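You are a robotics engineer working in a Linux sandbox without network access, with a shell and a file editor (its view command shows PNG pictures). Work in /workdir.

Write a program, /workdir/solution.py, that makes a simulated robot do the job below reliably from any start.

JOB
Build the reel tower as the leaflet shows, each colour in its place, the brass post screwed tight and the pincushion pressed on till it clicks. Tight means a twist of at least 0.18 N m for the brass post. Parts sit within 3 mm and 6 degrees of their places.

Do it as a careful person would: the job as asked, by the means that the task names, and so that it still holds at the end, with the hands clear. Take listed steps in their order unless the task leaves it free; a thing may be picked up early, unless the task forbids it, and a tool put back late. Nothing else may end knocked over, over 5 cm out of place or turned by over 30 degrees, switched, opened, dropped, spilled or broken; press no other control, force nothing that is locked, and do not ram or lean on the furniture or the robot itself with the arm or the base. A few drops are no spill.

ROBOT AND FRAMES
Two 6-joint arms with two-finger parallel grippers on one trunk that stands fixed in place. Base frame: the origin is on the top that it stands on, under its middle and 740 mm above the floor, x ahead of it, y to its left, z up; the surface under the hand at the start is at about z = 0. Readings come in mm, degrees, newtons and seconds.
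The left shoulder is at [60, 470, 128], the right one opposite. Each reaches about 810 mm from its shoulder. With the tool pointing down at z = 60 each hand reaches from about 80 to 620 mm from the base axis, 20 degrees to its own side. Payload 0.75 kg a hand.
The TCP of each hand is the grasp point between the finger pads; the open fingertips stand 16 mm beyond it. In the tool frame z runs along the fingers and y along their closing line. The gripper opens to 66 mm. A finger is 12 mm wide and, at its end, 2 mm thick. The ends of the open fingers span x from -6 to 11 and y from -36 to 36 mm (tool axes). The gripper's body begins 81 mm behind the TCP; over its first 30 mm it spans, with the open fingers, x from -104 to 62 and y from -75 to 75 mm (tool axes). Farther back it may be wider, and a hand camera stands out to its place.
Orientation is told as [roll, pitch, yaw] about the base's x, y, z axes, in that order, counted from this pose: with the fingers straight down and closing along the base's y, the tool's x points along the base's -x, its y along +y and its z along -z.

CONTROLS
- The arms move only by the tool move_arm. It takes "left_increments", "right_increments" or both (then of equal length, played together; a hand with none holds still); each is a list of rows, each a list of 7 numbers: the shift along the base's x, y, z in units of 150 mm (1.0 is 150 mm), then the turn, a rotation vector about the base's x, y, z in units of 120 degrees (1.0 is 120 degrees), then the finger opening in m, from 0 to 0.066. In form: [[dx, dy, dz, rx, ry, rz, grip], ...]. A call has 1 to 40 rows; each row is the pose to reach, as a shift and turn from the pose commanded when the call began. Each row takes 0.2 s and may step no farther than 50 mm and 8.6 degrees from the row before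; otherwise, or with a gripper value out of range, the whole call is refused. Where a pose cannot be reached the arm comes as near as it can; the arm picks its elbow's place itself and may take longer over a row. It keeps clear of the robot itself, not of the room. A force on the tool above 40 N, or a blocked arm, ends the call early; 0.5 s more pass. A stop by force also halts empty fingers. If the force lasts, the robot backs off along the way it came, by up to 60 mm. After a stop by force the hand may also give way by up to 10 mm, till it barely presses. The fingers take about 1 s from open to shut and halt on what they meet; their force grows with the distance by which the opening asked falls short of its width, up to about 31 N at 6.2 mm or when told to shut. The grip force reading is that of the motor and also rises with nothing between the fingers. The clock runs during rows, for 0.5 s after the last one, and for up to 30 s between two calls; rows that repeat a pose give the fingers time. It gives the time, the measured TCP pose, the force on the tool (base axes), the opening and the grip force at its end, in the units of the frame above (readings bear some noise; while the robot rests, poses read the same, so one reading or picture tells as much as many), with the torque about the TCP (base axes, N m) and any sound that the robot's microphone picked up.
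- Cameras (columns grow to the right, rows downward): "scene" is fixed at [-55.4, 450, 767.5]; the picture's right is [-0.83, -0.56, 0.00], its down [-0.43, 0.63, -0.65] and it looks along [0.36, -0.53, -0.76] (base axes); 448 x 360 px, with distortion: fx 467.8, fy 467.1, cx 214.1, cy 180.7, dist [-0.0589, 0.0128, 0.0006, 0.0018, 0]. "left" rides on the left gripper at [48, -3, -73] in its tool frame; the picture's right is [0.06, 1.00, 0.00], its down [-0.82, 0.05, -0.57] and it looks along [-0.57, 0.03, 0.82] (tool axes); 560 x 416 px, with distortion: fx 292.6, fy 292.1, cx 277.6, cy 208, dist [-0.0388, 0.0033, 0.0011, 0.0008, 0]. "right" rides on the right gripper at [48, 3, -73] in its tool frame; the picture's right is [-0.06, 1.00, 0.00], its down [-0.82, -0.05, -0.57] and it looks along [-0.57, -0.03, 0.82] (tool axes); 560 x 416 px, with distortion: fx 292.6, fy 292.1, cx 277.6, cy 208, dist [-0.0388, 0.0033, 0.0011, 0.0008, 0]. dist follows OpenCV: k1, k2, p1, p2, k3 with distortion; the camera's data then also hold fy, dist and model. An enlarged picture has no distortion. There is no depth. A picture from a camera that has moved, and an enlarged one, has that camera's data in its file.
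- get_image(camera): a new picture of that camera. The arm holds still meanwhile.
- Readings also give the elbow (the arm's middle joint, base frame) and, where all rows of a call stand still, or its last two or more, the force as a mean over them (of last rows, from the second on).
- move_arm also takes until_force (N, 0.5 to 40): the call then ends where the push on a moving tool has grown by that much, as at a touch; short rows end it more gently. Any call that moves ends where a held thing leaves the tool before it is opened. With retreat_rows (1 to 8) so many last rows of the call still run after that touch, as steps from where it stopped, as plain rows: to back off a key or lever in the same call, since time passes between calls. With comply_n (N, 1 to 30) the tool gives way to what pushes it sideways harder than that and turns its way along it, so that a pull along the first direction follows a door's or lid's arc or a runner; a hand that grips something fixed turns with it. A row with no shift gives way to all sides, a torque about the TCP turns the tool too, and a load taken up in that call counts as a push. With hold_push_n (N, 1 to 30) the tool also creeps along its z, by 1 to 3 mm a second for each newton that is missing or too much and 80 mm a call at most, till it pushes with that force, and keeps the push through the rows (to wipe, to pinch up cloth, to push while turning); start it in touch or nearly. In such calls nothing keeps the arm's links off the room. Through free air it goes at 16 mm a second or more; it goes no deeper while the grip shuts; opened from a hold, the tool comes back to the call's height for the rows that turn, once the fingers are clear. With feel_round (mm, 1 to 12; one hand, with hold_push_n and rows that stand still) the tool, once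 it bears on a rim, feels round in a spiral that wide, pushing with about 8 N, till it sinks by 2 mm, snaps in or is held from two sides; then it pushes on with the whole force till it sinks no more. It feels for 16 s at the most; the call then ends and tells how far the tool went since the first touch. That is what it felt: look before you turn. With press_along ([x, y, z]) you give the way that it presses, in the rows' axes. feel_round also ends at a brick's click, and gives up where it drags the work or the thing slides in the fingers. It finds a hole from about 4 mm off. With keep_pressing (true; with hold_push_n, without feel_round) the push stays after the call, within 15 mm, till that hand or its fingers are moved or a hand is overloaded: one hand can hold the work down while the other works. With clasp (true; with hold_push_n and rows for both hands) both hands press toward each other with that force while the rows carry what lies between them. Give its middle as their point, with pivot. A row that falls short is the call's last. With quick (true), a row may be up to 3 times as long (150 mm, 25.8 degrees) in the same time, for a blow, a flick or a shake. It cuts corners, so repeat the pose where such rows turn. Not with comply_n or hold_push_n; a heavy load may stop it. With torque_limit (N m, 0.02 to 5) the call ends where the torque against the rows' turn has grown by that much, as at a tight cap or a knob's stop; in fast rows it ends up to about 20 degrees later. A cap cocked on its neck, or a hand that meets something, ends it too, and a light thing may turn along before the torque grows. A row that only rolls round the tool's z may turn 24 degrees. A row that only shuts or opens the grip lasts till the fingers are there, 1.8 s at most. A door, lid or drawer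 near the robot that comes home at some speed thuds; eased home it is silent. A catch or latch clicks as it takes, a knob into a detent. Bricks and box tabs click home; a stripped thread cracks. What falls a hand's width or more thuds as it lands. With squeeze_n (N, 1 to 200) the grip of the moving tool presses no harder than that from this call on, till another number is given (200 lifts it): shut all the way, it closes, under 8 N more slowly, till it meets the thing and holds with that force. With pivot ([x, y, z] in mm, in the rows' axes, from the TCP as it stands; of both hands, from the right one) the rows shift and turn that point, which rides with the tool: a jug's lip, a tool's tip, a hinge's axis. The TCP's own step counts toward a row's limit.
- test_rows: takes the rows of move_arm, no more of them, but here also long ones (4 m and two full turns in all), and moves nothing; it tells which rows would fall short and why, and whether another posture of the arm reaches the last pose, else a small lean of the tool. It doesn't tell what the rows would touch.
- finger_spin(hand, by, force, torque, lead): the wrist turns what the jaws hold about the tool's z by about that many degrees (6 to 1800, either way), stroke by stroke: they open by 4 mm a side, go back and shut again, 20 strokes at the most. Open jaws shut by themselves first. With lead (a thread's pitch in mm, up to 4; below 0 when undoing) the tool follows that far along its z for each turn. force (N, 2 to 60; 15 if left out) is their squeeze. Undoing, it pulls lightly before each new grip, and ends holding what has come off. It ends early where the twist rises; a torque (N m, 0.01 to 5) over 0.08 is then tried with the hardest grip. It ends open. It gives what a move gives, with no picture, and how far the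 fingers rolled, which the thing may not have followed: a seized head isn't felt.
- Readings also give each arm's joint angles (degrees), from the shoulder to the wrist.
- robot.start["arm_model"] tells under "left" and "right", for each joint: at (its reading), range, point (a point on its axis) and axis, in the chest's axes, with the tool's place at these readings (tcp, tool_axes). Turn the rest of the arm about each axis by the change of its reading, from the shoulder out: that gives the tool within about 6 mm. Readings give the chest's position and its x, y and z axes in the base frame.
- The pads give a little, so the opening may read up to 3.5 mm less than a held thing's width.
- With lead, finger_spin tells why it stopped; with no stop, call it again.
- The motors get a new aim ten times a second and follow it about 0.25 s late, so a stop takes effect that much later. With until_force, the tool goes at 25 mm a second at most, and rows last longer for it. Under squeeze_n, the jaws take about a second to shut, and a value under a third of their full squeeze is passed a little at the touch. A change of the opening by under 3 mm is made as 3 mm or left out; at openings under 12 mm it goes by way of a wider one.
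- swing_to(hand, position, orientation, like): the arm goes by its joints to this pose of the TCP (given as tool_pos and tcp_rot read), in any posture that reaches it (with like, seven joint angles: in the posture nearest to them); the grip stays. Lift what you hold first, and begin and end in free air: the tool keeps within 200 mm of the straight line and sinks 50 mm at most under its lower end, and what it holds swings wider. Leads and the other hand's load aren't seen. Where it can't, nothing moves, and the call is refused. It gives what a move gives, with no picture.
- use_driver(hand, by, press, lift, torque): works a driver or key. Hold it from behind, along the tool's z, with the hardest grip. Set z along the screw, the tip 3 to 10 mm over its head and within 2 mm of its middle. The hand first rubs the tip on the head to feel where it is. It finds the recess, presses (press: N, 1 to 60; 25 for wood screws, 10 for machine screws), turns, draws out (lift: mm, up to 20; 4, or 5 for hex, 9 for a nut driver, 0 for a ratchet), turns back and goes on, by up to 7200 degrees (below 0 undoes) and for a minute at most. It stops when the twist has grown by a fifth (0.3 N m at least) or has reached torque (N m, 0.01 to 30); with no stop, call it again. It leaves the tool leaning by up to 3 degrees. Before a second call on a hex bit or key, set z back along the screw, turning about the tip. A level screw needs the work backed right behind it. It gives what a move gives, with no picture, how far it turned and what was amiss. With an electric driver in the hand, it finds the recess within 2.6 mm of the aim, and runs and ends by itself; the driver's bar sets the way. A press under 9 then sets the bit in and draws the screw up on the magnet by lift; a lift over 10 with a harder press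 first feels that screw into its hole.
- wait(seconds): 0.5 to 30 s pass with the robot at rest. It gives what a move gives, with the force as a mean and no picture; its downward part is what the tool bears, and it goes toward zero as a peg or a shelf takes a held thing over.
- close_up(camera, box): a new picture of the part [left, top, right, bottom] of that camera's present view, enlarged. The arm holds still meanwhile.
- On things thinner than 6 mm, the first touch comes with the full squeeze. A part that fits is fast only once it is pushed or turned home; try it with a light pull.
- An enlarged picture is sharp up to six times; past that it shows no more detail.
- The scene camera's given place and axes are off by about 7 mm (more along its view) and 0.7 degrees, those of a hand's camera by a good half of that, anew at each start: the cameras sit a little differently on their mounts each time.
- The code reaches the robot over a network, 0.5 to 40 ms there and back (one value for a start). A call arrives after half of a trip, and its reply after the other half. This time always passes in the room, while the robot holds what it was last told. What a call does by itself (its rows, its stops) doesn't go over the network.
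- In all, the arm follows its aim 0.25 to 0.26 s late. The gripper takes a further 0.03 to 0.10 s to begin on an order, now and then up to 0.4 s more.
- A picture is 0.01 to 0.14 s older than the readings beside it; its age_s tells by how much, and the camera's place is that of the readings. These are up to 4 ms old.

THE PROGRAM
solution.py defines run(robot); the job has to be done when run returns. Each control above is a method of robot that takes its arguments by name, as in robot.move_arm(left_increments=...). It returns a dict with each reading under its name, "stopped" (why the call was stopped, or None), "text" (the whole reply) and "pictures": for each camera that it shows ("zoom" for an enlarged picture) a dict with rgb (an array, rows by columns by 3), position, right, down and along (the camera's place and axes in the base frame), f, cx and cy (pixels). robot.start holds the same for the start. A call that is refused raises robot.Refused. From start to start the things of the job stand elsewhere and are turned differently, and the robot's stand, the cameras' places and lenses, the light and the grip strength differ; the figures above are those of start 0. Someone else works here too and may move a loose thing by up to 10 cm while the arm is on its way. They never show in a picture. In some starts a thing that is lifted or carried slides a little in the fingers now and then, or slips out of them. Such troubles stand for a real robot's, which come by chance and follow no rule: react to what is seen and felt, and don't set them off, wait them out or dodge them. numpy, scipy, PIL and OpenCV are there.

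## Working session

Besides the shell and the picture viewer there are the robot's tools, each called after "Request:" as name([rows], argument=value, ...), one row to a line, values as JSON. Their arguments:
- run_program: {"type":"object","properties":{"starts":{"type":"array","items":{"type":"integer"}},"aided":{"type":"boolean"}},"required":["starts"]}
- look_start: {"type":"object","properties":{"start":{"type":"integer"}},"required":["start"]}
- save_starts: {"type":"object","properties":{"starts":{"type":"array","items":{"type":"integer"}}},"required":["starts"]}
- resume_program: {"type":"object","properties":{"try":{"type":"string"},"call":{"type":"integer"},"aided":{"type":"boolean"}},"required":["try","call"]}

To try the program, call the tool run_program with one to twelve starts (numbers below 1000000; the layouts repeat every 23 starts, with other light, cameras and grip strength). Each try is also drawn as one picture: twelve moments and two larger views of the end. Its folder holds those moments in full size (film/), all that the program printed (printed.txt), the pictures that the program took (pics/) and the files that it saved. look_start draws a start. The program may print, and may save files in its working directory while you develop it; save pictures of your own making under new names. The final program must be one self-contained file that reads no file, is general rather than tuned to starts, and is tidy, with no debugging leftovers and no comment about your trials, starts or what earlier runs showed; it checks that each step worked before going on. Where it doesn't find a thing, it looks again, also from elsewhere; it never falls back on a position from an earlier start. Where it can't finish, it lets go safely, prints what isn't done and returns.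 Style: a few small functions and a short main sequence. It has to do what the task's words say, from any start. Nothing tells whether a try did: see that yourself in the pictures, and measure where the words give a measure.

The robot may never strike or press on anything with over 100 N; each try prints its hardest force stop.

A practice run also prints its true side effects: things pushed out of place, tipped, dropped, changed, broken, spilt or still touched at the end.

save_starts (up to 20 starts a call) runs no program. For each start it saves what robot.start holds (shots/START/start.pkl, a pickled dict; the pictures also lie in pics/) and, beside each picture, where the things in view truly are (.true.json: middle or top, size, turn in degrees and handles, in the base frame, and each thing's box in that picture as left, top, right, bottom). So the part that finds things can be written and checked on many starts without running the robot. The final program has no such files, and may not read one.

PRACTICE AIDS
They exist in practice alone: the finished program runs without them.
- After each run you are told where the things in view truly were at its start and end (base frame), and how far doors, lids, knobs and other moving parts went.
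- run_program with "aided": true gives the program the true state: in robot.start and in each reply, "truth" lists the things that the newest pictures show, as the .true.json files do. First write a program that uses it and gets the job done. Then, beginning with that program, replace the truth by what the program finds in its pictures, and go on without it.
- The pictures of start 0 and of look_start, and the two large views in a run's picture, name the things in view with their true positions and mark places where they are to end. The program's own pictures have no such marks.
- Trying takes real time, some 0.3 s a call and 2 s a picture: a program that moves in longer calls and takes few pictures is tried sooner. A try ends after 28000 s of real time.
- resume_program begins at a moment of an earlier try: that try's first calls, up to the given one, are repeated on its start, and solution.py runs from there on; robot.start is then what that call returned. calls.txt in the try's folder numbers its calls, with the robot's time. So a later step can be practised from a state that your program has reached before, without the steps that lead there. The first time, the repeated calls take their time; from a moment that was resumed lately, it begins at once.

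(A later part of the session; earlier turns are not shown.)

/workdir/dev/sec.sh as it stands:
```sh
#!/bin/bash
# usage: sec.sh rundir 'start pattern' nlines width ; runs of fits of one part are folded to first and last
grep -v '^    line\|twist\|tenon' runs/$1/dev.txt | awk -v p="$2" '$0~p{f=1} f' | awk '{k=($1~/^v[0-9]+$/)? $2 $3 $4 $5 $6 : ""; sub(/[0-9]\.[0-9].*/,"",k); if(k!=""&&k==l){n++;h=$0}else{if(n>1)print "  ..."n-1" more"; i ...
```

```bash
cd /workdir && cat src/e_bench.py src/h_main.py
```

```text
# ------------------------------------------------------------------ planning

# The plane in which the leaflet leans behind the mat
LEAFLET = np.array([(229 + .506 * height, across, height - 35) for height in range(0, 270, 12) for across in range(-300, 301, 12)])
# The trunk and the arms' bases
ROBOT = np.vstack([ring(radius, height, centre, 60) for centre, radius, low, high in
                   [((0, 0), 60, 0, 70), ((0, 0), 28, 70, 500)]
                   + [((60, side), *drum) for side in (-470, 470) for drum in ((104, 0, 20), (70, 20, 170))]
                   for height in range(low, high + 1, 10)])
WALLS = np.array([705., 715.])  # how far ahead and to either side the room is free
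TALLEST = 125.
APPROACH = 50.
GAPES = 19., 9.  # how much wider than a part the fingers open to take it, and where there is little room


@dataclasses.dataclass(eq=False)
class Seat:
    """A place for a part: `offset` is its pose on the `base`, into or onto which it goes by `depth`."""
    part: Part
    base: Part
    offset: np.ndarray
    depth: float = 0
    lead: float = 0  # how much higher still the part has to come in
    snug: float = 0  # the last of the depth, which takes more than a light push
    landmark: Part = None  # what to take bearings from where the base is too small for that
    tries: int = 0

    @property
    def frame(self):
        return self.base.frame @ self.offset

    @property
    def symmetry(self):
        return self.part.kind.symmetry if self.depth else self.part.kind.step

    def turned_like(self, model):
        return turned_like(self.frame, model, self.symmetry)

    def has_part(self, within, lean=0):
        """Whether the part stands on the seat's axis, no more than so far above its place; the tower may lean so much."""
        local = inverse(self.frame) @ self.part.frame
        aside = 4 + np.radians(lean) * max(self.frame[2, 3] - MAT_TOP - FOOT_HEIGHT, 0)
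        return length(local[:2, 3]) < aside and angle_between(local[:3, 2], Z) < 6 + lean and -6 < local[2, 3] < within

    @property
    def started(self):
        return self.has_part(self.depth - 3, 9)


@dataclasses.dataclass
class Plan:
    """How an arm takes a part, seen as at `start`, and puts it in a seat, turned as at `goal`."""
    cost: float = np.inf
    seat: Seat = None
    arm: Arm = None
    start: np.ndarray = None
    grip: np.ndarray = None
    goal: np.ndarray = None


def cheapest(plans):
    return min(plans, key=lambda plan: plan.cost, default=Plan())


class Bench:
    """Both arms and all that is known to stand on the table; plans moves that keep clear of it."""

    def __init__(self, robot):
        self.right, self.left = self.arms = [Arm(robot, side) for side in ("right", "left")]
        self.foot, self.rack = Part("foot", FOOT, "wood", loose=False), Part("peg rack", RACK, "walnut", loose=False)
        self.parts = [self.foot, self.rack, Part("block", BLOCK, "walnut", loose=False)]
        self.surveyed, self.gape = False, GAPES[0]

    def add(self, name, kind, colour):
        self.parts.append(Part(name, kind, colour))
        return self.parts[-1]

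    def floor(self, points):
        """The height of the mat or the table under these points."""
        local = moved(inverse(self.foot.frame), points)[..., :2]
        return MAT_TOP * ((local > MAT[0]) & (local < MAT[1])).all(-1)

    def level(self, place):
        """The height of whatever a thing at this place would lie on."""
        tops = [(part, part.corners[:, 2].max()) for part in self.known() if part.kind.flat]
        return max([self.floor(place)] + [top for part, top in tops if part.distance(np.array([*place[:2], top - 2])) < -1])

    def known(self, *left_out):
        return [part for part in self.parts if part.frame is not None and part not in left_out]

    def shapes(self, *left_out):
        return [(part.kind.shape, part.frame) for part in self.known(*left_out)]

    def obstacles(self, *left_out):
        leaflet = moved(self.foot.frame, LEAFLET) if self.foot.frame is not None else np.full((1, 3), 9999.)
        return np.vstack([leaflet, ROBOT] + [moved(part.frame, part.kind.shape.skin) for part in self.known(*left_out)])

    def clearance(self, arm, joints, points, opening, loaded=False):
        """How near the hand, its load and the forearm come to these points; how near the hand comes to the floor."""
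        tool, hand = arm.tool_at(joints), hand_shape(round(opening))
        elbow, wrist = arm.chain(joints)[2][2:4]
        high = points[points[:, 2] > min(elbow[2], wrist[2]) - 80] - elbow
        forearm = length(high - (high @ (wrist - elbow) / FOREARM ** 2).clip(0, 1)[:, None] * (wrist - elbow), axis=1) - 42
        gaps, lows = [forearm.min(initial=40)], []
        for shape, frame in [(hand, tool)] + ([(arm.held.kind.shape, tool @ arm.in_hand)] if loaded else []):
            corners = moved(frame, shape.corners)
            near = points[((points > corners.min(0) - 30) & (points < corners.max(0) + 30)).all(1)]
            gaps += [shape.distance(moved(inverse(frame), near)).min(initial=40), (WALLS - abs(corners[:, :2])).min()]
            lows.append((corners[:, 2] - (self.floor(corners) if self.surveyed else TALLEST)).min())
        return min(gaps), min(lows)

    @staticmethod
    def awkwardness(joints):
        """A cost for postures near the joints' limits, a straight wrist or a stretched elbow."""
        room = np.minimum(joints - JOINT_LOW, JOINT_HIGH - joints)
        return abs(joints[3]) / 30 + abs(joints[5]) / 120 + (np.clip(1 - room / [10, 10, 25, 25, 20, 25], 0, 1) ** 2).sum() * 12

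    def pose_cost(self, arm, tools, points, opening):
        """A cost for going through these poses of the tool; infinite where one is out of reach or bumps."""
        path = [arm.joints_for(tool) for tool in tools]
        if any(joints is None for joints in path) or abs(path[-1] - path[0]).max() > 50:
            return np.inf
        gap, low = np.min([self.clearance(arm, joints, points, opening) for joints in path], 0)
        if gap < 1.5 or low < -1:
            return np.inf
        return max(map(self.awkwardness, path)) + 40 * np.clip(1 - gap / 14, 0, 1) ** 2 + 2 * max(5 - low, 0)

    def take_cost(self, arm, tool, points, width):
        if abs(tool[2, 1]) > .55 or tool[2, 2] > -.4:
            return np.inf
        line = [shifted(tool, -back * tool[:3, 2]) for back in (0, APPROACH / 2, APPROACH)]
        return self.pose_cost(arm, line, points, min(width + self.gape, WIDE_OPEN)) + 25 * abs(tool[2, 1])

    def put_cost(self, arm, tool, points, width):
        if tool[2, 2] > -.38:
            return np.inf
        return self.pose_cost(arm, [shifted(tool, height * Z) for height in (0, 25, 60)], points, width + 12)

    def plan(self, seat, grips=None):
        """The cheapest way for either arm to take a part and put it in this seat."""
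        part, kind = seat.part, seat.part.kind
        points, best, steps = self.obstacles(part), Plan(), np.arange(0, 360, kind.step)
        turns = steps - steps[:, None]
        underneath = (part.distance(points) < 22) & (points[:, 2] < part.corners[:, 2].min() + 3)
        starts = [part.frame] + [part.frame @ kind.flip] * kind.reversible
        sunk = pose(np.clip((self.floor(part.corners) - part.corners[:, 2]).max(), 0, 5) * Z)  # by an error of sight
        for grip, arm, start in itertools.product(grips or [*kind.grips, *kind.lying_grips * part.lying], self.arms, starts):
            cost, width = angle_between(grip[:3, 2], -Z) / 8 + 4 * (grip[2, 0] > .1), kind.width(grip)
            angles = steps + bearing(start[2]) * part.lying  # so that one of them closes on the level
            if cost < best.cost:
                tools = [sunk @ spun(start, angle) @ grip for angle in angles]
                cost = cost + np.array([[self.take_cost(arm, tool, points[~underneath], width)] for tool in tools])
            if cost.min() < best.cost:
                cost = cost + [self.put_cost(arm, spun(seat.frame, angle) @ grip, points, width) for angle in angles]
                cost[turns % seat.symmetry > 0] = np.inf
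                take, put = np.unravel_index(cost.argmin(), cost.shape)
                plan = Plan(cost.min(), seat, arm, start, spun(np.eye(4), angles[take]) @ grip, spun(seat.frame, turns[take, put]))
                best = cheapest([best, plan])
        return best

    def plan_with_load(self, arm, seat, margin=25):
        """A plan for the load as it sits: turned as it is, unless another turn is easier by a margin."""
        goal, points = seat.turned_like(arm.load), self.obstacles(arm.held)
        return cheapest(Plan(self.put_cost(arm, spun(goal, angle) @ inverse(arm.in_hand), points, arm.width) + margin * (angle > 0),
                             seat, arm, goal=spun(goal, angle)) for angle in range(0, 360, seat.symmetry))

    def viewpoint(self, arm, point, distance, swing=0, tilt=-15, subject=None):
        """A cost, and a tool pose near this swing and tilt from which the free half of the picture shows a point."""
        from_point, options = pose(-moved(arm.mount(), distance * turn(17 * X) @ Z)), []
        for azimuth, lean in itertools.product(range(-180, 180, 30), range(-30, 61, 15)):
            tool = tilted(point, bearing(point - arm.shoulder) + azimuth, lean) @ from_point
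            joints = arm.joints_for(tool)
            if joints is not None:
                options.append((abs(azimuth - swing) / 30 + abs(lean - tilt) / 8 + self.awkwardness(joints) / 2, tool, joints))
        points = self.obstacles(arm.held)
        for cost, tool, joints in sorted(options, key=lambda option: option[0]):
            eye = moved(tool, arm.mount()[:3, 3])
            hidden = any(part.kind.shape.hides(moved(inverse(part.frame), eye), moved(inverse(part.frame), [point + 3 * Z]))[0]
                         for part in self.known(subject, arm.held))
            if not hidden and min(self.clearance(arm, joints, points, WIDE_OPEN)) > 22:
                return cost, tool
        return np.inf, None

    def face(self, point, distance, arms=None, **wishes):
        """Points a camera at a point; gives the arm that found that easiest, or None if none can."""
        options = [(*self.viewpoint(arm, point, distance, **wishes), arm) for arm in arms or self.arms]
        _, tool, arm = min(options, key=lambda option: option[0] + 2 * option[2].parked)
        if tool is not None:
            arm.opening = WIDE_OPEN
            self.travel(arm, tool)
            return arm

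    def park(self, *arms):
        for arm in arms:
            if not arm.parked:
                arm.drift = np.eye(4)
                self.lift_over(arm, arm.tool_at(PARKED))

    @staticmethod
    def joints_above(arm, tool, height):
        """Joint readings with the tool raised to a height, and drawn in or out as far as the reach asks."""
        outward = heading(bearing(tool[:3, 3] - arm.shoulder))
        for shift in sorted(range(-200, 100, 15), key=abs):
            joints = arm.joints_for(shifted(tool, max(height - tool[2, 3], 0) * Z + shift * outward))
            if joints is not None:
                return joints

    def travel(self, arm, tool):
        """Takes one hand to a pose in free air, with the other out of its way."""
        self.park(*(other for other in self.arms if other is not arm))
        if length(tool[:3, 3] - arm.tool[:3, 3]) > 100:
            arm.drift = np.eye(4)
        self.lift_over(arm, tool)

    def lift_over(self, arm, tool):
        """Takes the hand over everything in between to a pose."""
        start, end, points = arm.joints, arm.joints_for(tool), self.obstacles(arm.held)
        if end is None:
            raise Trouble(f"the {arm.side} hand cannot reach there")

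        def gap(joints):
            return self.clearance(arm, joints, points, max(arm.width, arm.opening), arm.held is not None)

        needed, lowest = np.minimum(np.minimum(gap(start), gap(end)) - 3, [18, 130])
        far = length(tool[:2, 3] - arm.tool[:2, 3]) > 110
        routes = []
        for height in range(0, 420, 30):
            up, over = (self.joints_above(arm, ends, height) for ends in (arm.tool, tool))
            if up is None or over is None or 0 < height < min(arm.tool[2, 3], tool[2, 3]):
                continue
            legs = [arm.joint_path(*leg) for leg in ((start, up), (up, over), (over, end))]
            legs[1] = legs[1] or [over]
            gaps = [np.reshape([gap(joints) for joints in leg], (-1, 2)) for leg in legs]
            slack = min(np.vstack(gaps)[:, 0].min() - needed, np.vstack(gaps)[:, 1].min() - lowest,
                        gaps[1][len(gaps[1]) // 4:len(gaps[1]) * 3 // 4 + 1, 1].min() - 70 * far)
            routes.append((slack, sum(legs, [])))
            if slack >= 0:
                break
        if not routes:
            raise Trouble(f"the {arm.side} hand finds no way there")
        arm.follow(max(routes, key=lambda route: route[0])[1])


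# ------------------------------------------------------------------ building

FOOT_COLOURS, TIER_COLOURS = ("yellow", "orange", "red", "blue", "green"), ("pink", "purple", "white")
EASY, REGRIP = 30., 12.  # a plan's cost under which no better one is looked for, and that of one more grip
MOST_TRIES = 7


def pegs_and_reels(bench, base, holes, colours, depth):
    """The leaflet's two steps for the holes of the foot or the tier."""
    pegs, reels = [], []
    for hole, colour in sorted(zip(holes, colours), key=lambda pair: pair[0][1]):
        peg = bench.add(f"peg for the {colour} reel", PEG, "walnut")
        pegs.append(Seat(peg, base, pose(hole - depth * Z), depth))
        reels.append(Seat(bench.add(f"{colour} reel", REEL, colour), peg, pose(depth * Z), 62 - depth, landmark=base))
    return [pegs, reels]


def leaflet_steps(bench):
    """The seats of each step of the leaflet."""
    column, tier = bench.add("column", COLUMN, "wood"), bench.add("tier", TIER, "wood")
    post, cushion = bench.add("brass post", POST, "brass"), bench.add("pincushion", CUSHION, "velvet")
    upper = pegs_and_reels(bench, tier, TIER_HOLES + 14 * Z, TIER_COLOURS, 11)  # listed first, they get the nearest pegs
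    return [*pegs_and_reels(bench, bench.foot, FOOT_HOLES, FOOT_COLOURS, 14),
            [Seat(column, bench.foot, pose(-13 * Z), 13)],
            [Seat(tier, column, pose(88 * Z), 13.5, lead=13.5, landmark=bench.foot)],
            [Seat(post, column, pose(102 * Z), 13, snug=5, landmark=tier)],
            *upper,
            [Seat(cushion, post, pose(52 * Z), 8, snug=2.5)]]


def free_places(bench, arm, part, lying):
    """Poses on the mat in which an arm can leave a part, the roomiest and handiest first."""
    points, ranked, chosen = bench.obstacles(part), [], []
    spots = box_corners(*(np.arange(low + 40, high - 39, 30) for low, high in MAT.T), [-FOOT_HEIGHT])
    for place, skew in itertools.product(moved(bench.foot.frame, spots), (35, -35) if lying else [0]):
        outward = bearing(place - arm.shoulder)
        rotation = turn((outward + skew) * Z) @ turn(-90 * lying * Y)
        frame = pose(place - (rotation @ part.kind.middle) * [1, 1, 0] - (part.kind.shape.corners @ rotation[2]).min() * Z, rotation)
        taken = np.r_[moved(frame, part.kind.shape.corners[::9]), [place + 70 * rotation[:, 2]]]
        room = KDTree(taken[:, :2]).query(points[:, :2], distance_upper_bound=90)[0].clip(0, 90).min()
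        joints = arm.joints_for(tilted(place + 70 * Z, outward))
        if room > 15 and joints is not None:
            ranked.append((bench.awkwardness(joints) - room / 7 + max(place[1], 0) / 25, frame))
    for _, frame in sorted(ranked, key=lambda pair: pair[0]):
        chosen += [frame] * all(length(frame - other) > 45 for other in chosen)
    return chosen


def spare_seats(bench, part, lying=False):
    """Where to put a part for a new grip: on the mat or, to stand a peg, in a free hole of the rack."""
    if part.kind is PEG and not lying:
        seats = [Seat(part, bench.rack, pose(hole), 12.5) for hole in RACK_HOLES if bench.rack.frame is not None]
        return [seat for seat in seats if length(bench.obstacles(part) - moved(seat.frame, 40 * Z), axis=1).min() > 15]
    frames = free_places(bench, bench.right, part, lying)[:7] + free_places(bench, bench.left, part, lying)[:4]
    return [Seat(part, bench.foot, inverse(bench.foot.frame) @ frame) for frame in frames]


def upright_plan(bench, seat):
    """The way straight to the seat or, where that is awkward, to a place where the part stands for a new grip."""
    best = bench.plan(seat, FITTING_GRIPS.get(seat.part.kind))
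    for spare in spare_seats(bench, seat.part) if best.cost > EASY else []:
        if best.cost > EASY:
            plan = bench.plan(spare)
            best = cheapest([best, dataclasses.replace(plan, cost=plan.cost + REGRIP)])
    return best


def choose_plan(bench, seat):
    """The next move for a part; one that lies where it cannot well be stood up is first laid somewhere else."""
    part, best = seat.part, upright_plan(bench, seat)
    for spare in spare_seats(bench, part, lying=True) if part.lying and best.cost > 2 * EASY else []:
        if best.cost > 2 * EASY and (plan := bench.plan(spare)).cost < best.cost:
            before, part.frame = part.frame, plan.goal
            plan.cost += upright_plan(bench, seat).cost
            best, part.frame = cheapest([best, plan]), before
    return best


def put_aside(bench, arm, seat, goal):
    seat.part.frame = enter(bench, arm, seat, goal)
    let_go(arm)


def fit_part(bench, seat):
    """Puts a part in its seat and checks it there, or only puts it aside where it needs another grip."""
    part = seat.part
    locate(bench, part)
    started = seat.started
    for bench.gape in GAPES:
        plan = choose_plan(bench, seat)
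        note("plan", "started" if started else "", part, plan)  # dev
        if plan.cost < np.inf:
            break
    else:
        raise Trouble(f"no hand can get at the {part.name}")
    arm = plan.arm
    grasp(bench, plan)
    goal = seat.turned_like(part.frame)
    if started:
        slides_home(arm, seat, goal)
    else:
        arm.glide(shifted(arm.tool, 28 * Z), push=0)
        if plan.seat is not seat:
            return put_aside(bench, arm, plan.seat, plan.goal)
        arm.heard = ""
        goal = enter(bench, arm, seat, plan.goal)
    if part.kind is POST:
        screw_tight(arm, goal)
    part.frame = goal
    let_go(arm)
    look_back(bench, arm, part)
    if part.kind is CUSHION and seat.started:
        click_on(bench, arm, part)
    elif not seat.has_part(2.5):
        raise Trouble(f"the {part.name} is not home")
    part.frame, part.loose = turned_like(part.frame, seat.frame, part.kind.symmetry), False


def lay_down(bench, arm):
    """Puts the load on a free place: upright if the hand can do that, else on its side, else as it is."""
    part = arm.held
    for lying in [False, True][:1 + bool(part.kind.lying_grips)]:
        plan = cheapest(bench.plan_with_load(arm, seat, 0) for seat in spare_seats(bench, part, lying))
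        if plan.cost < 2 * EASY and arm.holding:
            with contextlib.suppress(Trouble):
                put_aside(bench, arm, plan.seat, plan.goal)
        if not arm.holding:
            return
    spot = spare_seats(bench, dataclasses.replace(part, kind=REEL))[0].frame[:3, 3]
    lowest = np.r_[moved(arm.load, part.kind.shape.corners), moved(arm.tool, hand_shape(round(arm.width)).corners)][:, 2].min()
    tool = shifted(arm.tool, spot - [*arm.load[:2, 3], lowest])
    bench.travel(arm, shifted(tool, 40 * Z))
    arm.glide(tool, push=0)


def recover(bench, seat):
    """Gets the hands empty after a mishap, and notes where to look for what they held."""
    for arm in bench.arms:
        part = arm.held
        if part is None:
            continue
        with contextlib.suppress(Trouble):
            arm.grip(0)
            part.frame = arm.load
            if arm.holding and not (part is seat.part and seat.started):
                arm.glide(shifted(arm.tool, 25 * Z), push=0)
                lay_down(bench, arm)
        if arm.held:
            part.frame, holding = arm.load, arm.holding
            if part is seat.part and length(part.frame[:2, 3] - seat.frame[:2, 3]) < 8:
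                part.frame = seat.turned_like(part.frame)
            elif not holding:
                part.forget()
            with contextlib.suppress(Trouble):
                let_go(arm)


def build(bench, steps):
    """Works through the leaflet's steps in their order, trying again after each mishap."""
    for seats in steps:
        while pending := [seat for seat in seats if seat.part.loose]:
            seat = min(pending, key=lambda seat: seat.tries)
            note("step", bench, steps, seat)  # dev
            if seat.tries >= MOST_TRIES:
                raise Trouble(f"the {seat.part.name} cannot be fitted")
            seat.tries += 1
            try:
                fit_part(bench, seat)
            except Trouble as trouble:
                print(f"Trying again: {trouble}.")
                note("TROUBLE", trouble)  # dev
                recover(bench, seat)


def run(robot):
    bench = Bench(robot)
    steps = leaflet_steps(bench)
    try:
        calibrate(bench)
        survey(bench)
        build(bench, steps)
    except Trouble as trouble:
        print(f"Stopping: {trouble}.")
    for arm in bench.arms * 2:
        with contextlib.suppress(Trouble):
            bench.park(arm)
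    undone = [seat.part.name for seats in steps for seat in seats if seat.part.loose]
    print("Not fitted: " + ", ".join(undone) + "." if undone else "The tower is built.")
```

```bash
cd /workdir && cat src/g_handling.py src/f_looking.py
```

```text
# ------------------------------------------------------------------ handling

TIGHT, SLIPPING = .29, .24  # N m as the wrist reads it, with its own friction: aimed at, and enough if the fingers slip
SCREWING_GRIP = tilted(43 * Z) @ inverse(pose(4 * Z))  # on the post's axis
FITTING_GRIPS = {POST: [SCREWING_GRIP], COLUMN: COLUMN.grips[:3]}  # from the others, the column's turn is not seen


def tenon_contrast(view, frame):
    """How clearly a picture shows the long edges of the column's upper tenon at this pose."""
    across, along = np.meshgrid(np.linspace(4.75, 6.85, 8), np.linspace(-6.5, 6.5, 27))
    total = 0
    for angle, height in itertools.product((60, 180, 300), (88.2, 101.3)):
        points = moved(frame, across[..., None] * heading(angle) + along[..., None] * heading(angle + 90) + height * Z)
        seen = ~view.hidden(points[:, 4], [(COLUMN.shape, frame)]) & view.shows(view.project(points[:, 4]))
        steps = np.diff(np.log(view.colours(view.project(points)).clip(0) + 20), axis=1)[seen].clip(-.04, .04)
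        total += length(steps.sum(0), axis=-1).max()
    return total


def refit(bench, part, views, pivot, spread, reaches, further=()):
    """Corrects a part's pose from pictures, and returns the share of its lines that they bear out."""
    before = part.frame  # dev
    part.frame, support = fit_widely(part.kind.shape, part.frame, views, pivot, spread, reaches, bench.shapes(part), further)
    if part.kind is COLUMN and part.loose and not part.lying:
        contrasts = [tenon_contrast(views[-1], spun(part.frame, angle)) for angle in range(-60, 60)]
        part.frame = spun(part.frame, gaussian_filter1d(contrasts, 1.5, mode="wrap").argmax() - 60)
        note("   tenon", round(max(contrasts), 1), round(np.median(contrasts), 1))  # dev
    note("refit", part, views, bench.shapes(part), before, support)  # dev
    return support


def anchor(bench, arm, views, landmark):
    """Takes the arm's error at this posture and the tower's play from how a landmark appears; tells whether it does."""
    known, play = landmark.frame, {FOOT: [.3, .3, .3], RACK: [.3, .3, 1]}.get(landmark.kind, [.8, .8, 2])
    seen = refit(bench, landmark, views, pose(landmark.middle), [4, 4, 3, *play], (10, 3, 1.2)) > .45
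    correction, landmark.frame = known @ inverse(landmark.frame), known
    if seen:
        arm.drift = correction @ arm.drift
        for view in views:
            view.move(correction)
    return seen


def load_corners(arm):
    """Points around the load, with room for it to have slid."""
    middle = arm.held.kind.middle
    return moved(arm.load, middle + 1.25 * (arm.held.kind.shape.corners - middle))


def look_at_load(bench, arm, views):
    """Measures how the load sits in the fingers, where it may have slid or swung."""
    part, pads = arm.held, arm.tool @ pose(9 * Z)
    part.frame = arm.load
    further = [pads @ pose(rotation=turn(swing * Y)) @ inverse(pads) @ arm.load @ pose(slide * Z)
               for swing in (0, -10, 10, -20, 20, -35, 35, -50, 50) for slide in (0, -7, 7, 14) if swing or slide]
    if refit(bench, part, views, pads, [2, .8, 2, 2.5, 4, 2], (8, 3, 1.2), further) < .4 or not arm.holding:
        raise Trouble(f"the {part.name} is no longer seen in the fingers")
    arm.in_hand = inverse(arm.tool) @ part.frame


def grasp(bench, plan):
    """Looks at a part from close by and grips it."""
    arm, part = plan.arm, plan.seat.part
    part.frame, tool, arm.span = plan.start, plan.start @ plan.grip, part.kind.width(plan.grip)
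    arm.opening = min(arm.span + bench.gape, WIDE_OPEN)
    bench.travel(arm, shifted(tool, -APPROACH * tool[:3, 2]))
    view = arm.look(part.middle + 1.3 * (part.corners - part.middle))
    if refit(bench, part, [view], pose(part.middle), [4, 4, 2.5, 1.5, 1.5, 3], (8, 3, 1.2)) < .5:
        part.forget()
        raise Trouble(f"the {part.name} is not where it was")
    arm.glide(turned_like(part.frame, plan.start, part.kind.step) @ plan.grip, within=1.8)
    arm.grip(0)
    arm.held, arm.in_hand = part, inverse(arm.tool) @ part.frame
    note("say", arm, "gripped")  # dev
    if not arm.holding:
        raise Trouble(f"the fingers missed the {part.name}")


def sighting_pose(bench, arm, tool, mouth):
    """A pose near this one from which the camera sees the mouth past the load."""
    points = bench.obstacles(arm.held)
    view = View(arm.lens, arm.mount(), [(arm.held.kind.shape, arm.in_hand), (fingers(arm.width), np.eye(4))])
    for shift in [0 * X] + [size * way for size in (10, 20, 30, 40) for way in heading(np.arange(0, 360, 45))]:
        near = shifted(tool, shift)
        rim, joints = moved(inverse(near), mouth + ring(4, 0)), arm.joints_for(near)
        seen = view.shows(view.project(rim), 30).all() and view.hidden(rim).mean() < .4
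        if seen and joints is not None and bench.clearance(arm, joints, points, arm.width, True)[0] > 8:
            return near
    return tool


def sight_seat(bench, arm, seat, goal):
    """Brings the load over its seat and measures both; gives the goal as measured."""
    part, base, height = arm.held, seat.base, 13
    for _ in range(4):
        mouth = shifted(goal, (seat.depth + seat.lead) * Z)
        bench.travel(arm, sighting_pose(bench, arm, shifted(mouth, height * Z) @ inverse(arm.in_hand), mouth[:3, 3]))
        part.frame = arm.load
        views = [arm.look(), arm.look(np.r_[load_corners(arm), mouth[:3, 3] + np.r_[ring(12, 0), ring(12, -seat.lead)]])]
        if seat.depth and not anchor(bench, arm, views, seat.landmark or base):
            arm.drift, height = np.eye(4), height + 10
            continue
        look_at_load(bench, arm, views)
        if seat.landmark:
            refit(bench, base, views, base.frame, [.6, .6, .4, .8, .8, 1.5], (3, 1.2))
        wanted, plan = seat.turned_like(part.frame), bench.plan_with_load(arm, seat)
        if plan.cost == np.inf:
            break
        goal = plan.goal
        if abs(difference(wanted, goal)).max() < 1 and angle_between(part.frame[:3, 2], goal[:3, 2]) < 10:
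            return goal
    raise Trouble(f"the {part.name} cannot be lined up with its seat")


def press(arm, goal, push):
    """Pushes the load down to its goal; gives the height that is left."""
    arm.glide(shifted(goal, -Z) @ inverse(arm.in_hand), 7, push=push)
    note("say", arm, f"home {push} left {arm.load[2, 3] - goal[2, 3]:.1f}")  # dev
    return arm.load[2, 3] - goal[2, 3]


def slides_home(arm, seat, goal):
    """Pushes the load lightly down its seat; tells whether it goes as far as it should."""
    lefts = (press(arm, shifted(goal, seat.snug * Z), push) for push in (0, 5, 10))
    return any(left < allowed for left, allowed in zip(lefts, (1.5, 2.5, 4)))


def sinks(arm, mouth):
    """Lowers the load on the mouth of its seat; tells whether it seems to go in."""
    for depth, push in (arm.load[2, 3] - mouth[2] + 6, 0), (2, 7):
        arm.lower_shoulder(depth, push)
        note("say", arm, f"push {push} sunk {mouth[2] - arm.load[2, 3]:.1f} off {(arm.load[:3, 3] - mouth).round(1)}")  # dev
        if mouth[2] - arm.load[2, 3] > 4:
            return True
    return False


def enter(bench, arm, seat, goal):
    """Brings the load into or onto its seat; gives the goal as measured."""
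    gap = 4.
    for _ in range(6):
        goal = sight_seat(bench, arm, seat, goal)
        mouth = moved(goal, seat.depth * Z)
        hover = pose(mouth + gap * Z, goal[:3, :3]) @ inverse(arm.in_hand)
        if seat.lead:
            arm.glide(shifted(hover, seat.lead * Z), within=1.8)
        arm.glide(hover, within=3)
        if not seat.depth:
            press(arm, goal, 2)
            return goal
        arm.line_up(mouth, gap, .7)
        if sinks(arm, mouth) and slides_home(arm, seat, goal):
            look_at_load(bench, arm, [arm.look(load_corners(arm))])
            if seat.started:
                return goal
            note("not in", inverse(goal) @ arm.load)  # dev
        note("look", arm, mouth + ring(25, 0), "miss")  # dev
        arm.glide(shifted(arm.tool, (max(mouth[2] - arm.load[2, 3], 0) + seat.lead + 8) * Z), push=0)
    raise Trouble(f"the {arm.held.name} does not go in")


def tighten(arm):
    """Turns on by small steps with the hardest grip; tells whether the twist has come up."""
    arm.grip(0)
    twists = [0]
    while arm.rolled < JOINT_HIGH[5] - 4 and len(twists) < (12 if twists[-1] < .1 else 32):
        twists.append(arm.roll(1.5, .75)[arm.side + "_wrist_torque"] @ -arm.tool[:3, 2])
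        note("   twist", round(twists[-1], 2), arm.joints.round(1), arm.width)  # dev
        if np.mean(twists[-2:]) > TIGHT:
            return True
    return np.mean(twists[-5:]) > SLIPPING


def screw_tight(arm, goal):
    """Runs the post down stroke by stroke, with a grip that slips before it can do harm, and tightens it."""
    for _ in range(12):
        arm.grip(0, squeeze=12)
        note("say", arm, f"stroke at {difference(goal @ SCREWING_GRIP, arm.tool)[:3]}")  # dev
        if not arm.holding:
            break
        stopped = arm.rolled < 140 and arm.roll(145 - arm.rolled, 8, sink=4, torque_limit=.07)["stopped"]
        note("say", arm, f"rolled {arm.rolled:.0f} {arm.reply[arm.side + '_wrist_torque']} {difference(goal @ SCREWING_GRIP, arm.tool)[:3]}")  # dev
        arm.relax()
        if stopped and tighten(arm) and arm.holding:
            return
        arm.relax()
        arm.grip(arm.span + 12)
        arm.roll(-145 - arm.rolled, 23)
        arm.glide(pose(moved(goal, SCREWING_GRIP[:3, 3]), axes(-Z, arm.tool[:3, 1])), within=1.2, push=0)
    raise Trouble(f"the {arm.held.name} does not get tight")


def let_go(arm):
    """Opens the fingers a little, without a push left in the arm, and draws the hand up and back."""
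    if arm.held:
        arm.relax()
        arm.grip(max(arm.width, arm.span - 1) + 14)
        arm.held = None
    arm.glide(shifted(arm.tool, 25 * Z), push=0)


def look_back(bench, arm, part):
    """Draws the empty hand back and measures how a part stands."""
    back, expected = shifted(arm.tool, -25 * arm.tool[:3, 2]), part.frame
    if arm.line_path(arm.tool, back):
        arm.glide(back)
    if refit(bench, part, [arm.look(part.corners)], part.frame, [1, 1, 3, 1.5, 1.5, 3], (6, 2, 1)) < .5:
        part.frame = expected
        raise Trouble(f"the {part.name} is not seen where it was put")


def click_on(bench, arm, part):
    """Presses on a part's top with the fingertips, harder and harder, till the click is heard."""
    points, top = bench.obstacles(part), moved(part.frame, 2 * part.kind.middle)
    tools = [tool for azimuth in range(0, 360, 20) for tool in grips_at(top, azimuth, (4.5, 0, 16), (0, 12, 24))]
    tool = min(tools, key=lambda tool: bench.pose_cost(arm, [tool, shifted(tool, 25 * Z)], points, 8)
               + angle_between(tool[:3, 2], -Z) / 4 + angle_between(tool[:3, 1], arm.tool[:3, 1]) / 10)
    bench.travel(arm, shifted(tool, 20 * Z))
    arm.grip(8)
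    arm.glide(shifted(tool, 5 * Z), within=1.8)
    for push in range(10, 41, 5):
        if "snap" not in arm.heard:
            arm.glide(shifted(tool, -3 * Z), 7, push=push)
            note("say", arm, f"press {push} {(arm.tool - tool)[:3, 3].round(1)}")  # dev
    arm.glide(shifted(tool, 25 * Z), push=0)
    if "snap" not in arm.heard:
        raise Trouble(f"the {part.name} does not click")


# ------------------------------------------------------------------ looking

TABLE = np.array([[10, -580], [520, 340]])
SURE, PLAUSIBLE, GONE = .45, .26, .12  # merits


def foot_in(bench, view):
    """The pose at which a picture shows the foot, turned as its diamond tells, or None."""
    guesses = best_guesses(bench.foot, [Search(view, [])], lambda places: places[:, 0] > 0, lambda place: MAT_TOP, 5)
    for frame in [part.frame for part in bench.known()] + [frame for _, frame, _ in guesses]:
        frame = fit(FOOT.shape, frame, [view], [8, 8, 10, 4, 4, 4], (25, 10, 4))
        pixels = view.project(moved(frame, -69 * heading(np.arange(5) * 72.)))
        redness = tint_of(view.colours(pixels), view.grey)[:, 0]
        frame = fit(FOOT.shape, spun(frame, 72 * redness.argmin()), [view], [3, 3, 5, 2, 2, 2], (5, 2.5, 1.2))
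        support = borne_out(FOOT.shape, frame, [view]).mean()
        note("foot", view, frame, support, redness)  # dev
        if support > .8 and view.shows(pixels).all() and redness.min() < np.median(redness) - .3:
            return frame


def add_sighting(bench, arm):
    """Looks at the foot, and fits its place and the errors of both arms to all sightings of it."""
    view = arm.look(moved(bench.foot.frame, ring(100, 0)) if arm.sightings else None)
    view.grey = arm.grey = grey_of([view]) if arm.grey is None else arm.grey
    seen = foot_in(bench, view)
    if seen is None:
        return
    arm.sightings.append((arm.joints, inverse(view.frame) @ seen))
    rough = seen if bench.foot.frame is None else bench.foot.frame

    def foot_at(values):
        return pose([values[30], values[31], MAT_TOP + FOOT_HEIGHT], turn(values[32] * Z))

    def misfits(values):
        return np.r_[bench.right.misfits(values[:15], foot_at(values)), bench.left.misfits(values[15:30], foot_at(values))]

    start = np.r_[bench.right.errors, bench.left.errors, rough[:2, 3], bearing(rough[:3, 0])]
    values = least_squares(misfits, start, loss="soft_l1" if len(arm.sightings) > 3 else "linear", max_nfev=6).x
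    bench.right.errors, bench.left.errors, bench.foot.frame = values[:15], values[15:30], foot_at(values)
    note("calibrated", arm.side, values[30:], arm.errors, abs(misfits(values)).max())  # dev


def calibrate(bench):
    """Finds the tower's foot and has both hands look at it from several sides."""
    for place in [(300, -60), (300, -240), (300, 120), (170, -100), (430, -100)]:
        if bench.foot.frame is None and bench.face(np.array([*place, 40.]), 340, [bench.right]):
            add_sighting(bench, bench.right)
    wishes = [(300, 0, 15), (270, -60, 15), (250, -90, -15), (250, 0, -30), (250, 90, -15), (270, 60, 15), (330, 0, 30)]
    for arm in bench.arms:
        for distance, swing, tilt in wishes if bench.known() else []:
            if bench.face(bench.foot.frame[:3, 3], distance, [arm], swing=swing, tilt=tilt):
                add_sighting(bench, arm)
        if len(arm.sightings) < 2:
            raise Trouble(f"the {arm.side} hand cannot make out the tower's foot")


def table_region(bench, margin, centres=None):
    """A test for points: on the table in front of the leaflet and, with centres, within arm's length of one."""
    def region(points):
        inside = ((points[:, :2] >= TABLE[0] - margin) & (points[:, :2] <= TABLE[1] + margin)).all(1)
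        inside &= moved(inverse(bench.foot.frame), points)[:, 0] < LEAFLET[0, 0] - 4
        return inside if centres is None else inside & (length(points[:, None, :2] - centres[:, :2], axis=2).min(1) < 110 + margin)
    return region


def sweep(bench, region, tilt):
    """Pictures that between them show all of a region of the table, and what may stand there."""
    places, views = box_corners(range(-60, 600, 48), range(-660, 660, 48), [0]), []
    bases = np.array([[0, 0], *(arm.shoulder[:2] for arm in bench.arms)])
    places = places[region(places) & (length(places[:, None, :2] - bases, axis=2) > [80, 125, 125]).all(1)]
    while len(places):
        near = length(places[:, None] - places, axis=2) < 140
        hand = min(bench.arms, key=lambda arm: arm.parked).tool[:3, 3]
        target = places[np.argmax(near.sum(1) - length(places - hand, axis=1) / 25)]
        arm, done = bench.face(target + 50 * Z, 290, tilt=tilt), length(places - target, axis=1) < 30
        if arm:
            views.append(view := arm.look())
            around = (places[:, None] + np.r_[ring(25, 0, count=4), [55 * Z]]).reshape(-1, 3)
            shown = view.shows(view.project(around)) & ~view.hidden(around) & (unit(view.eye - around)[:, 2] > .7)
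            done |= shown.reshape(len(places), -1).all(1)
        places = places[~done]
    return views


def visible_points(view, part, frame, others):
    """The points on a part's faces that a picture shows, and their share of those turned toward it."""
    points = facing_points(view, part.kind.shape, frame)
    shown = view.shows(view.project(points)) & ~view.hidden(points, others)
    return points[shown], shown.mean()


def clearest(part, frame, views, others):
    """Weights and pictures of the few that show a part at this pose best."""
    middle = moved(frame, part.kind.middle)
    shares = [(visible_points(view, part, frame, others)[1], view) for view in views if view.shows(view.project(middle))]
    return sorted(((share ** 2 * view.scale(middle), view) for share, view in shares if share > .5), key=lambda pair: -pair[0])[:4]


def merit(bench, part, frame, views):
    """How well the lines and the colour in these pictures bear out a part near this pose, and the pose that fits them."""
    others, shape = bench.shapes(part), part.kind.shape
    ranked, pivot = clearest(part, frame, views, others), pose(moved(frame, part.kind.middle))
    if not ranked:
        return 0, frame
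    frame = fit(shape, frame, [view for _, view in ranked], freedom(frame, pivot, [4, 4, 4, 4, 4, 4]), (9, 4), others)
    supports, tints = [], []
    for _, view in ranked:
        near = fit(shape, frame, [view], freedom(frame, pivot, [2, 2, 1, 1, 1, 1]), (3, 1.2), others)
        supports.append(borne_out(shape, near, [view], others).mean())
        tints += list(tint_of(view.colours(view.project(np.r_[visible_points(view, part, near, others)[0], [pivot[:3, 3]]])), view.grey))
    support = np.average([.5, *supports], weights=[.3] + [min(weight, 2) for weight, _ in ranked])
    colour = likeness(np.median(tints, 0), part.colour)
    note("guess", part, ranked[0][1], frame, len(ranked), support, colour, np.median(tints, 0))  # dev
    return support ** 2 * colour ** .3, frame


def clashes(bench, part, frame):
    """Whether a part at this pose would be inside another."""
    points = moved(frame, part.kind.shape.skin[::3])
    return any((other.distance(points) < -2).mean() > .08 for other in bench.known(part))


def candidates(bench, parts, views, region, count):
    """Merits and poses at which these pictures may show each of the parts."""
    searches = [Search(view, bench.known()) for view in views]
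    for part in parts:
        tried, kind = [], part.kind
        for _, guess, view in best_guesses(part, searches, region, bench.level, count):
            middle = moved(guess, kind.middle)
            guess = fit(kind.shape, guess, [view], freedom(guess, pose(middle), [4, 4, 3, 4, 4, 6]), (6, 2.5, 1), bench.shapes(part))
            support = borne_out(kind.shape, guess, [view], bench.shapes(part)).mean()
            sight, lowest = view.eye - middle, moved(guess, kind.shape.corners)[:, 2].min()
            for floor in {bench.level(point) for point in middle + ring(14, 0, count=4) if support > .5}:
                frame = shifted(guess, sight * (floor - lowest) / sight[2])
                marks = moved(frame, [0 * Z, 2 * kind.middle, 20 * X * kind.flat])
                if all(abs(marks - other).max() > 4 for other in tried):
                    tried.append(marks)
                    yield *merit(bench, part, frame, views), part


def variants(part):
    """The poses of a part that a far look may have confused; the pincushion may lean on the mat's edge."""
    kind = part.kind
    if kind is CUSHION:
        return [part.frame] + [pose(part.middle, turn(axis)) @ pose(-kind.middle) for axis in [0 * X, *ring(20, 0, count=8)]]
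    ends = [part.frame] + [part.frame @ kind.flip] * (not kind.reversible and not kind.flat)
    return [spun(end, roll) for end in ends for roll in range(0, 15 if kind.flat else kind.symmetry, 15)]


def inspect(bench, part):
    """Measures a part's pose from near by, or forgets it if it is not there; gives the pictures taken."""
    arm = bench.face(part.middle, 270, tilt=10, subject=part)
    if arm is None:
        return []
    views = [arm.look(), arm.look(part.middle + ring(part.kind.radius + 22, 0))]
    worth, frame = max((merit(bench, part, variant, views[1:]) for variant in variants(part)), key=lambda result: result[0])
    note("inspect", part, views, frame, worth)  # dev
    if worth > PLAUSIBLE:
        part.frame = frame
    else:
        part.forget()
    return views


def find(bench, parts, views, region):
    """Gives a pose to those of the parts that the pictures show; where two want one place, the likelier gets it."""
    for count in (9, 30):
        missing, doubted = [part for part in parts if part.frame is None], []
        found = list(candidates(bench, missing, views, region, count)) if missing else []
        for worth, frame, part in sorted(found, key=lambda one: -one[0]):
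            if part.frame is None and worth > GONE and doubted.count(part) < 3 and not clashes(bench, part, frame):
                part.frame, last = frame, part.last
                note("found", part, worth)  # dev
                if worth < SURE:
                    doubted.append(part)
                    views = views + inspect(bench, part)[:1]
                    part.last = last


def search_for(bench, parts):
    """Looks for parts whose pose is not known: round where they were last, then everywhere, from two slants."""
    for nearby, margin, tilt in (True, 10, 0), (False, 0, 0), (False, 60, 20):
        missing = [part for part in parts if part.frame is None]
        centres = np.array([part.last for part in missing if part.last is not None]) if nearby else None
        if missing and (centres is None or len(centres)):
            bench.surveyed = False
            find(bench, missing, sweep(bench, table_region(bench, margin, centres), tilt), table_region(bench, margin + 50, centres))
    bench.surveyed = True
    for part in parts:
        part.last = None


def survey(bench):
    """Finds everything on the table. The pegs are taken to stand in their rack till a closer look tells otherwise."""
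    views, region = sweep(bench, table_region(bench, 0), -15), table_region(bench, 60)
    find(bench, [part for part in bench.parts if not part.loose], views, region)
    holes = [] if bench.rack.frame is None else sorted(moved(bench.rack.frame, RACK_HOLES), key=lambda hole: length(hole - bench.foot.middle))
    for peg, hole in zip([part for part in bench.parts if part.kind is PEG], holes):
        peg.frame = pose(hole)
    find(bench, bench.parts, views, region)
    search_for(bench, bench.parts)


def locate(bench, part):
    """Makes sure of where a part is, and that none of the loose ones around it has been moved."""
    for _ in range(3):
        search_for(bench, [other for other in bench.parts if other is part or other.last is not None])
        if part.frame is None:
            break
        views = inspect(bench, part)[:1]
        for other in bench.known(part):
            if other.loose and other.kind is not PEG and any(weight > .55 for weight, _ in clearest(other, other.frame, views, bench.shapes(other))):
                if merit(bench, other, other.frame, views)[0] < GONE:
                    note("gone", other.name)  # dev
                    other.forget()
        if all(other.frame is not None or other.last is None for other in bench.parts):
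            return
    if part.frame is None:
        raise Trouble(f"the {part.name} is not to be found")
```

```bash
cd /workdir && dev/sec.sh 023_start1 '== green reel try 0' 70 170; echo -----; dev/sec.sh 023_start21 'found peg rack' 60 170 | grep -v 'push\|home\|gripped'
```

```text
== green try 0 # 188 t 270.6 cpu 47
 v56,v57 inspect green 0.55 [0.3 -2.5 -0.7 -2.1 -0.3 0. ]
 plan green 2.3 right 12 [75. 54. 40. -4. 74. 14.] [56. 18. 97. 1. 51. -5.] at [233. 124. 31.] [0 0. 1.]
 v58 green 0.99 [0.2 2.3 1.1 0.4 0.1 0. ]
 gripped # 201 F [-1.3 -6.0 1.3] w 24.8 31.7 
 v59 foot 0.95 [1.3 -0.4 -0.5 0. -0.1 0. ]
 v60 green 0.87 [0.7 -0.3 -0.3 0. -0.1 0.1]
 v61 peg green 0.91 [-0.1 0.4 -0.3 0.2 -0.3 0 ]
 push 0 sunk 5.7 off [0.5 0. -5.7] # 209 F [-0.1 -1.1 2.1] w 24.8 31.2 
 home 0 left -1.0 # 210 F [0.5 -0.1 4.4] w 24.8 31.0 
 v62 green 0.94 [0 -0.1 0. -0.2 0 0 ]
 v63 green 0.93 [-0.5 0.7 -0.9 -0.1 0. 0. ]
== blue try 0 # 216 t 302.9 cpu 49
 v64,v65 inspect blue 0.66 [-0.8 1.4 1.8 0.2 0.2 0. ]
 plan blue 8.1 right 12 [36. -24. 152. -8. 59. 144.] [66. 16. 100. 2. 50. -11.] at [187. -402. 30.] [0 -0.02 1. ]
 v66 blue 0.95 [-0.1 -2.8 -1.1 -1.5 -0.1 0 ]
 gripped # 228 F [0.3 0.4 1.0] w 24.1 31.2 
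 v67 foot 0.96 [0. 0.4 0.4 0 0.1 0 ]
 v68 blue 0.81 [-0.4 0.4 1.3 -1.2 -0.1 0.2]
 v69 peg blue 0.81 [-0.1 0 -0.2 0.3 -0.3 0. ]
 push 0 sunk -18.8 off [5.3 5.2 18.8] # 249 F [3.3 6.7 1.6] w 24.1 30.8 
 push 7 sunk -27.1 off [8.3 8.5 27.1] # 250 F [-0.1 0.7 -2.7] w 24.1 31.0 
 v 70
TROUBLE the right hand cannot reach there
== yellow try 0 # 254 t 344.2 cpu 52
 v71,v72 inspect yellow 0.50 [0.1 1.1 0.9 0.3 -0.2 0 ]
 plan yellow 0.1 right 0 [25. 21. 98. 0 60. -6.] [56. 43. 55. 0 81. -5.] at [445. -291. 31.] [0 0 1.]
 v73 yellow 0.88 [0.7 -1. 0.6 -0.1 -0.3 0 ]
 gripped # 265 F [-3.5 -0.6 -0.9] w 0.0 23.8 
TROUBLE the fingers missed the yellow
== red try 0 # 269 t 360.1 cpu 52
 found yellow 0.45 [444. -292. 31.] [0 -0.01 1. ]
 v74,v75 inspect yellow 0.49 [1.5 1. 0.8 -0.2 -0.1 0 ]
 v76,v77 inspect red 0.68 [-0.8 0.5 2.3 0.9 1.7 0. ]
 plan red 3.0 right 12 [45. 49. 49. 0 69. -1.] [73. 44. 54. -9. 90. 133.] at [489. -41. 32.] [0 0 1.]
 v78 red 0.98 [0.6 -0.1 0.5 0 -0.1 0 ]
 gripped # 289 F [-1.8 -1.0 0.9] w 0.0 23.4 
TROUBLE the fingers missed the red
== orange try 0 # 293 t 383.3 cpu 54
 found red 0.47 [489. -41. 32.] [0.02 0.01 1. ]
 v79,v80 inspect orange 0.47 [0.9 1. 2.7 0.5 0. -0.2]
 plan orange 28.1 right -46 [-32. 8. 140. 38. 65. -152.] [49. 46. 61. 47. 74. 79.] at [271. -454. 13.] [-0.06 1. 0. ]
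 v81 orange 0.94 [-0.3 0.1 -0.1 -0.7 0 -0.1]
 gripped # 309 F [1.2 -0.8 1.3] w 0.0 21.7 
TROUBLE the fingers missed the orange
== blue try 1 # 313 t 410.0 cpu 57
 found orange 0.7 [270. -455. 15.] [-0.06 1. -0.02]
 v82,v83 inspect blue 0.00 [4. -1.9 1. 0.4 -0.2 0. ]
 found blue 0.6 [251. -42. 54.] [-0.01 -0.01 1. ]
 v84,v85 inspect blue 0.71 [1.3 3.2 2.7 -0.1 0.4 0 ]
 plan blue 0.2 right 0 [66. 27. 83. 0 69. 5.] [67. 23. 89. -1. 66. 6.] at [252. -38. 57.] [0 -0.01 1. ]
 v86 blue 0.95 [-0.1 -2.1 -1.6 -0.5 0. 0 ]
 gripped # 377 F [-1.5 -3.7 0.4] w 0.0 24.2 
TROUBLE the fingers missed the blue
== yellow try 1 # 381 t 515.5 cpu 66
 found blue 0.58 [250. -41. 55.] [-0.01 -0.02 1. ]
 v87,v88 inspect yellow 0.48 [-0.7 -0.6 -1.4 -0.1 0.1 0 ]
 plan yellow 0.2 right 0 [25. 21. 98. -1. 60. -6.] [56. 43. 55. 0 81. -5.] at [445. -291. 31.] [0 0. 1.]
 v89 yellow 0.90 [-0.1 0.2 0.3 0.1 -0.1 0 ]
 gripped # 443 F [-3.9 -1.1 -0.1] w 0.0 15.6 
TROUBLE the fingers missed the yellow
== red try 1 # 447 t 627.0 cpu 74
 found yellow 0.47 [445. -292. 30.] [0.01 0. 1. ]
 v90,v91 inspect red 0.68 [1.1 -0.1 0.6 0.8 -1.4 0. ]
 plan red 1.6 right 12 [45. 49. 48. 0 69. -1.] [70. 29. 80. 1. 58. -7.] at [490. -41. 32.] [0 0 1.]
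 v92 red 0.97 [-0.5 0.3 0.6 -0.1 -0.1 0 ]
 gripped # 464 F [4.1 1.8 1.2] w 0.0 22.9 
TROUBLE the fingers missed the red
== orange try 1 # 468 t 648.7 cpu 76
 found red 0.47 [490. -40. 29.] [0.03 0 1. ]
-----
 found peg rack 0.63 [285. 127. 18.] [0.06 -0.03 1. ]
 found tier 0.84 [439. 178. 14.] [0 -0.01 1. ]
 found pincushion 0.63 [347. -385. 25.] [-0.01 0.01 1. ]
 found red 0.57 [419. -179. 31.] [-0.01 -0.01 1. ]
 found white 0.53 [482. -217. 29.] [0.01 0. 1. ]
 found brass post 0.51 [473. -308. 19.] [0.38 0.92 0.04]
 found blue 0.5 [241. -286. 32.] [0.03 0. 1. ]
 found green 0.5 [273. -336. 31.] [0.03 -0.01 1. ]
 found purple 0.49 [485. -389. 31.] [0.05 0.04 1. ]
 found orange 0.46 [203. -241. 31.] [0.01 -0.01 1. ]
 found yellow 0.42 [395. -464. 31.] [0. 0.01 1. ]
 v20,v21 inspect yellow 0.49 [2.5 0.6 -0.7 0.7 -0.1 0. ]
 found pink 0.38 [201. -480. 32.] [0.02 0.01 1. ]
 v22,v23 inspect pink 0.41 [1.6 -0.6 -3. -0.2 -1.1 0. ]
 found column 0.46 [472. -6. 63.] [0. 0. 1.]
== peg green try 0 # 79 t 151.5 cpu 46
 v24,v25 inspect peg green 0.38 [3.3 0.3 -0.9 0.6 -0.1 0. ]
 plan peg green 1.7 right 12 [72. 49. 46. 0 72. -6.] [49. 6. 115. -3. 47. 3.] at [260. 104. 43.] [0 -0.01 1. ]
 v26 peg green 0.98 [1.9 4.9 -3.7 2.1 -0.9 0 ]
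 v27 foot 0.90 [1. -0.1 -1.7 0. 0 0. ]
 v28 peg green 0.90 [-2.9 -2.8 0.6 -2.3 2.7 0. ]
 v29 peg green 0.93 [1.4 1.3 0. 1.5 -1.5 0. ]
 v30 peg green 0.97 [0.7 0.7 -0.5 0.1 -0.1 0. ]
== peg blue try 0 # 107 t 189.4 cpu 48
 v31,v32 inspect peg blue 0.60 [4.6 2.5 -2.7 0.3 -0.1 0 ]
 plan peg blue 6.6 left 34 [40. 33. 81. 21. 95. -145.] [73. 43. 59. 2. 45. -6.] at [317. 153. 39.] [0 0 1.]
 v33 peg blue 0.97 [-7.9 -3.8 -1.2 -0.7 0.8 0. ]
 v34 foot 0.96 [-0.3 -3.2 0.2 -0.1 -0.2 0 ]
 v35 peg blue 0.98 [-0.2 1.2 0.1 0.6 0.3 -0.1]
 v36 peg blue 1.00 [0.6 -1.9 0.1 -2. -0.6 0. ]
 v37 peg blue 0.97 [1.1 -0.7 -0.9 0.4 0.1 0. ]
== peg yellow try 0 # 133 t 226.0 cpu 49
 v38,v39 inspect peg yellow 0.45 [0.6 0.4 -4. 0.2 0.1 0. ]
 plan peg yellow 3.4 right 24 [73. 51. 44. 0. 60. -5.] [51. 13. 108. -5. 35. 6.] at [258. 152. 41.] [0. 0 1.]
 v40 peg yellow 0.98 [4.2 4.2 -2.9 0.5 -0.3 0 ]
 v41 foot 0.98 [1.5 0.9 -1.3 0.1 -0.1 0.1]
 v42 peg yellow 0.86 [-1.6 -1.3 1.2 -1.4 1.8 0. ]
 v43 peg yellow 0.98 [1.7 1.6 0.4 2.3 -2.4 0. ]
 v44 peg yellow 0.99 [0.9 0.5 -1. -0.3 0.4 0. ]
== peg red try 0 # 158 t 257.2 cpu 51
 v45,v46 inspect peg red 0.60 [4.2 2.3 -3.7 -0.7 0.4 0. ]
 plan peg red 2.2 left 12 [46. 4. 119. 1. 46. -1.] [71. 42. 56. 1. 71. -7.] at [317. 202. 39.] [0.01 0.01 1. ]
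 v47 peg red 0.97 [-2.7 -4.5 -2.2 0.2 -1.3 0. ]
 v48 foot 0.93 [-0.9 -2.1 -0.8 -0.1 0.2 -0.1]
 v49 peg red 0.94 [0. 0.8 0.1 0.9 0.2 0 ]
```

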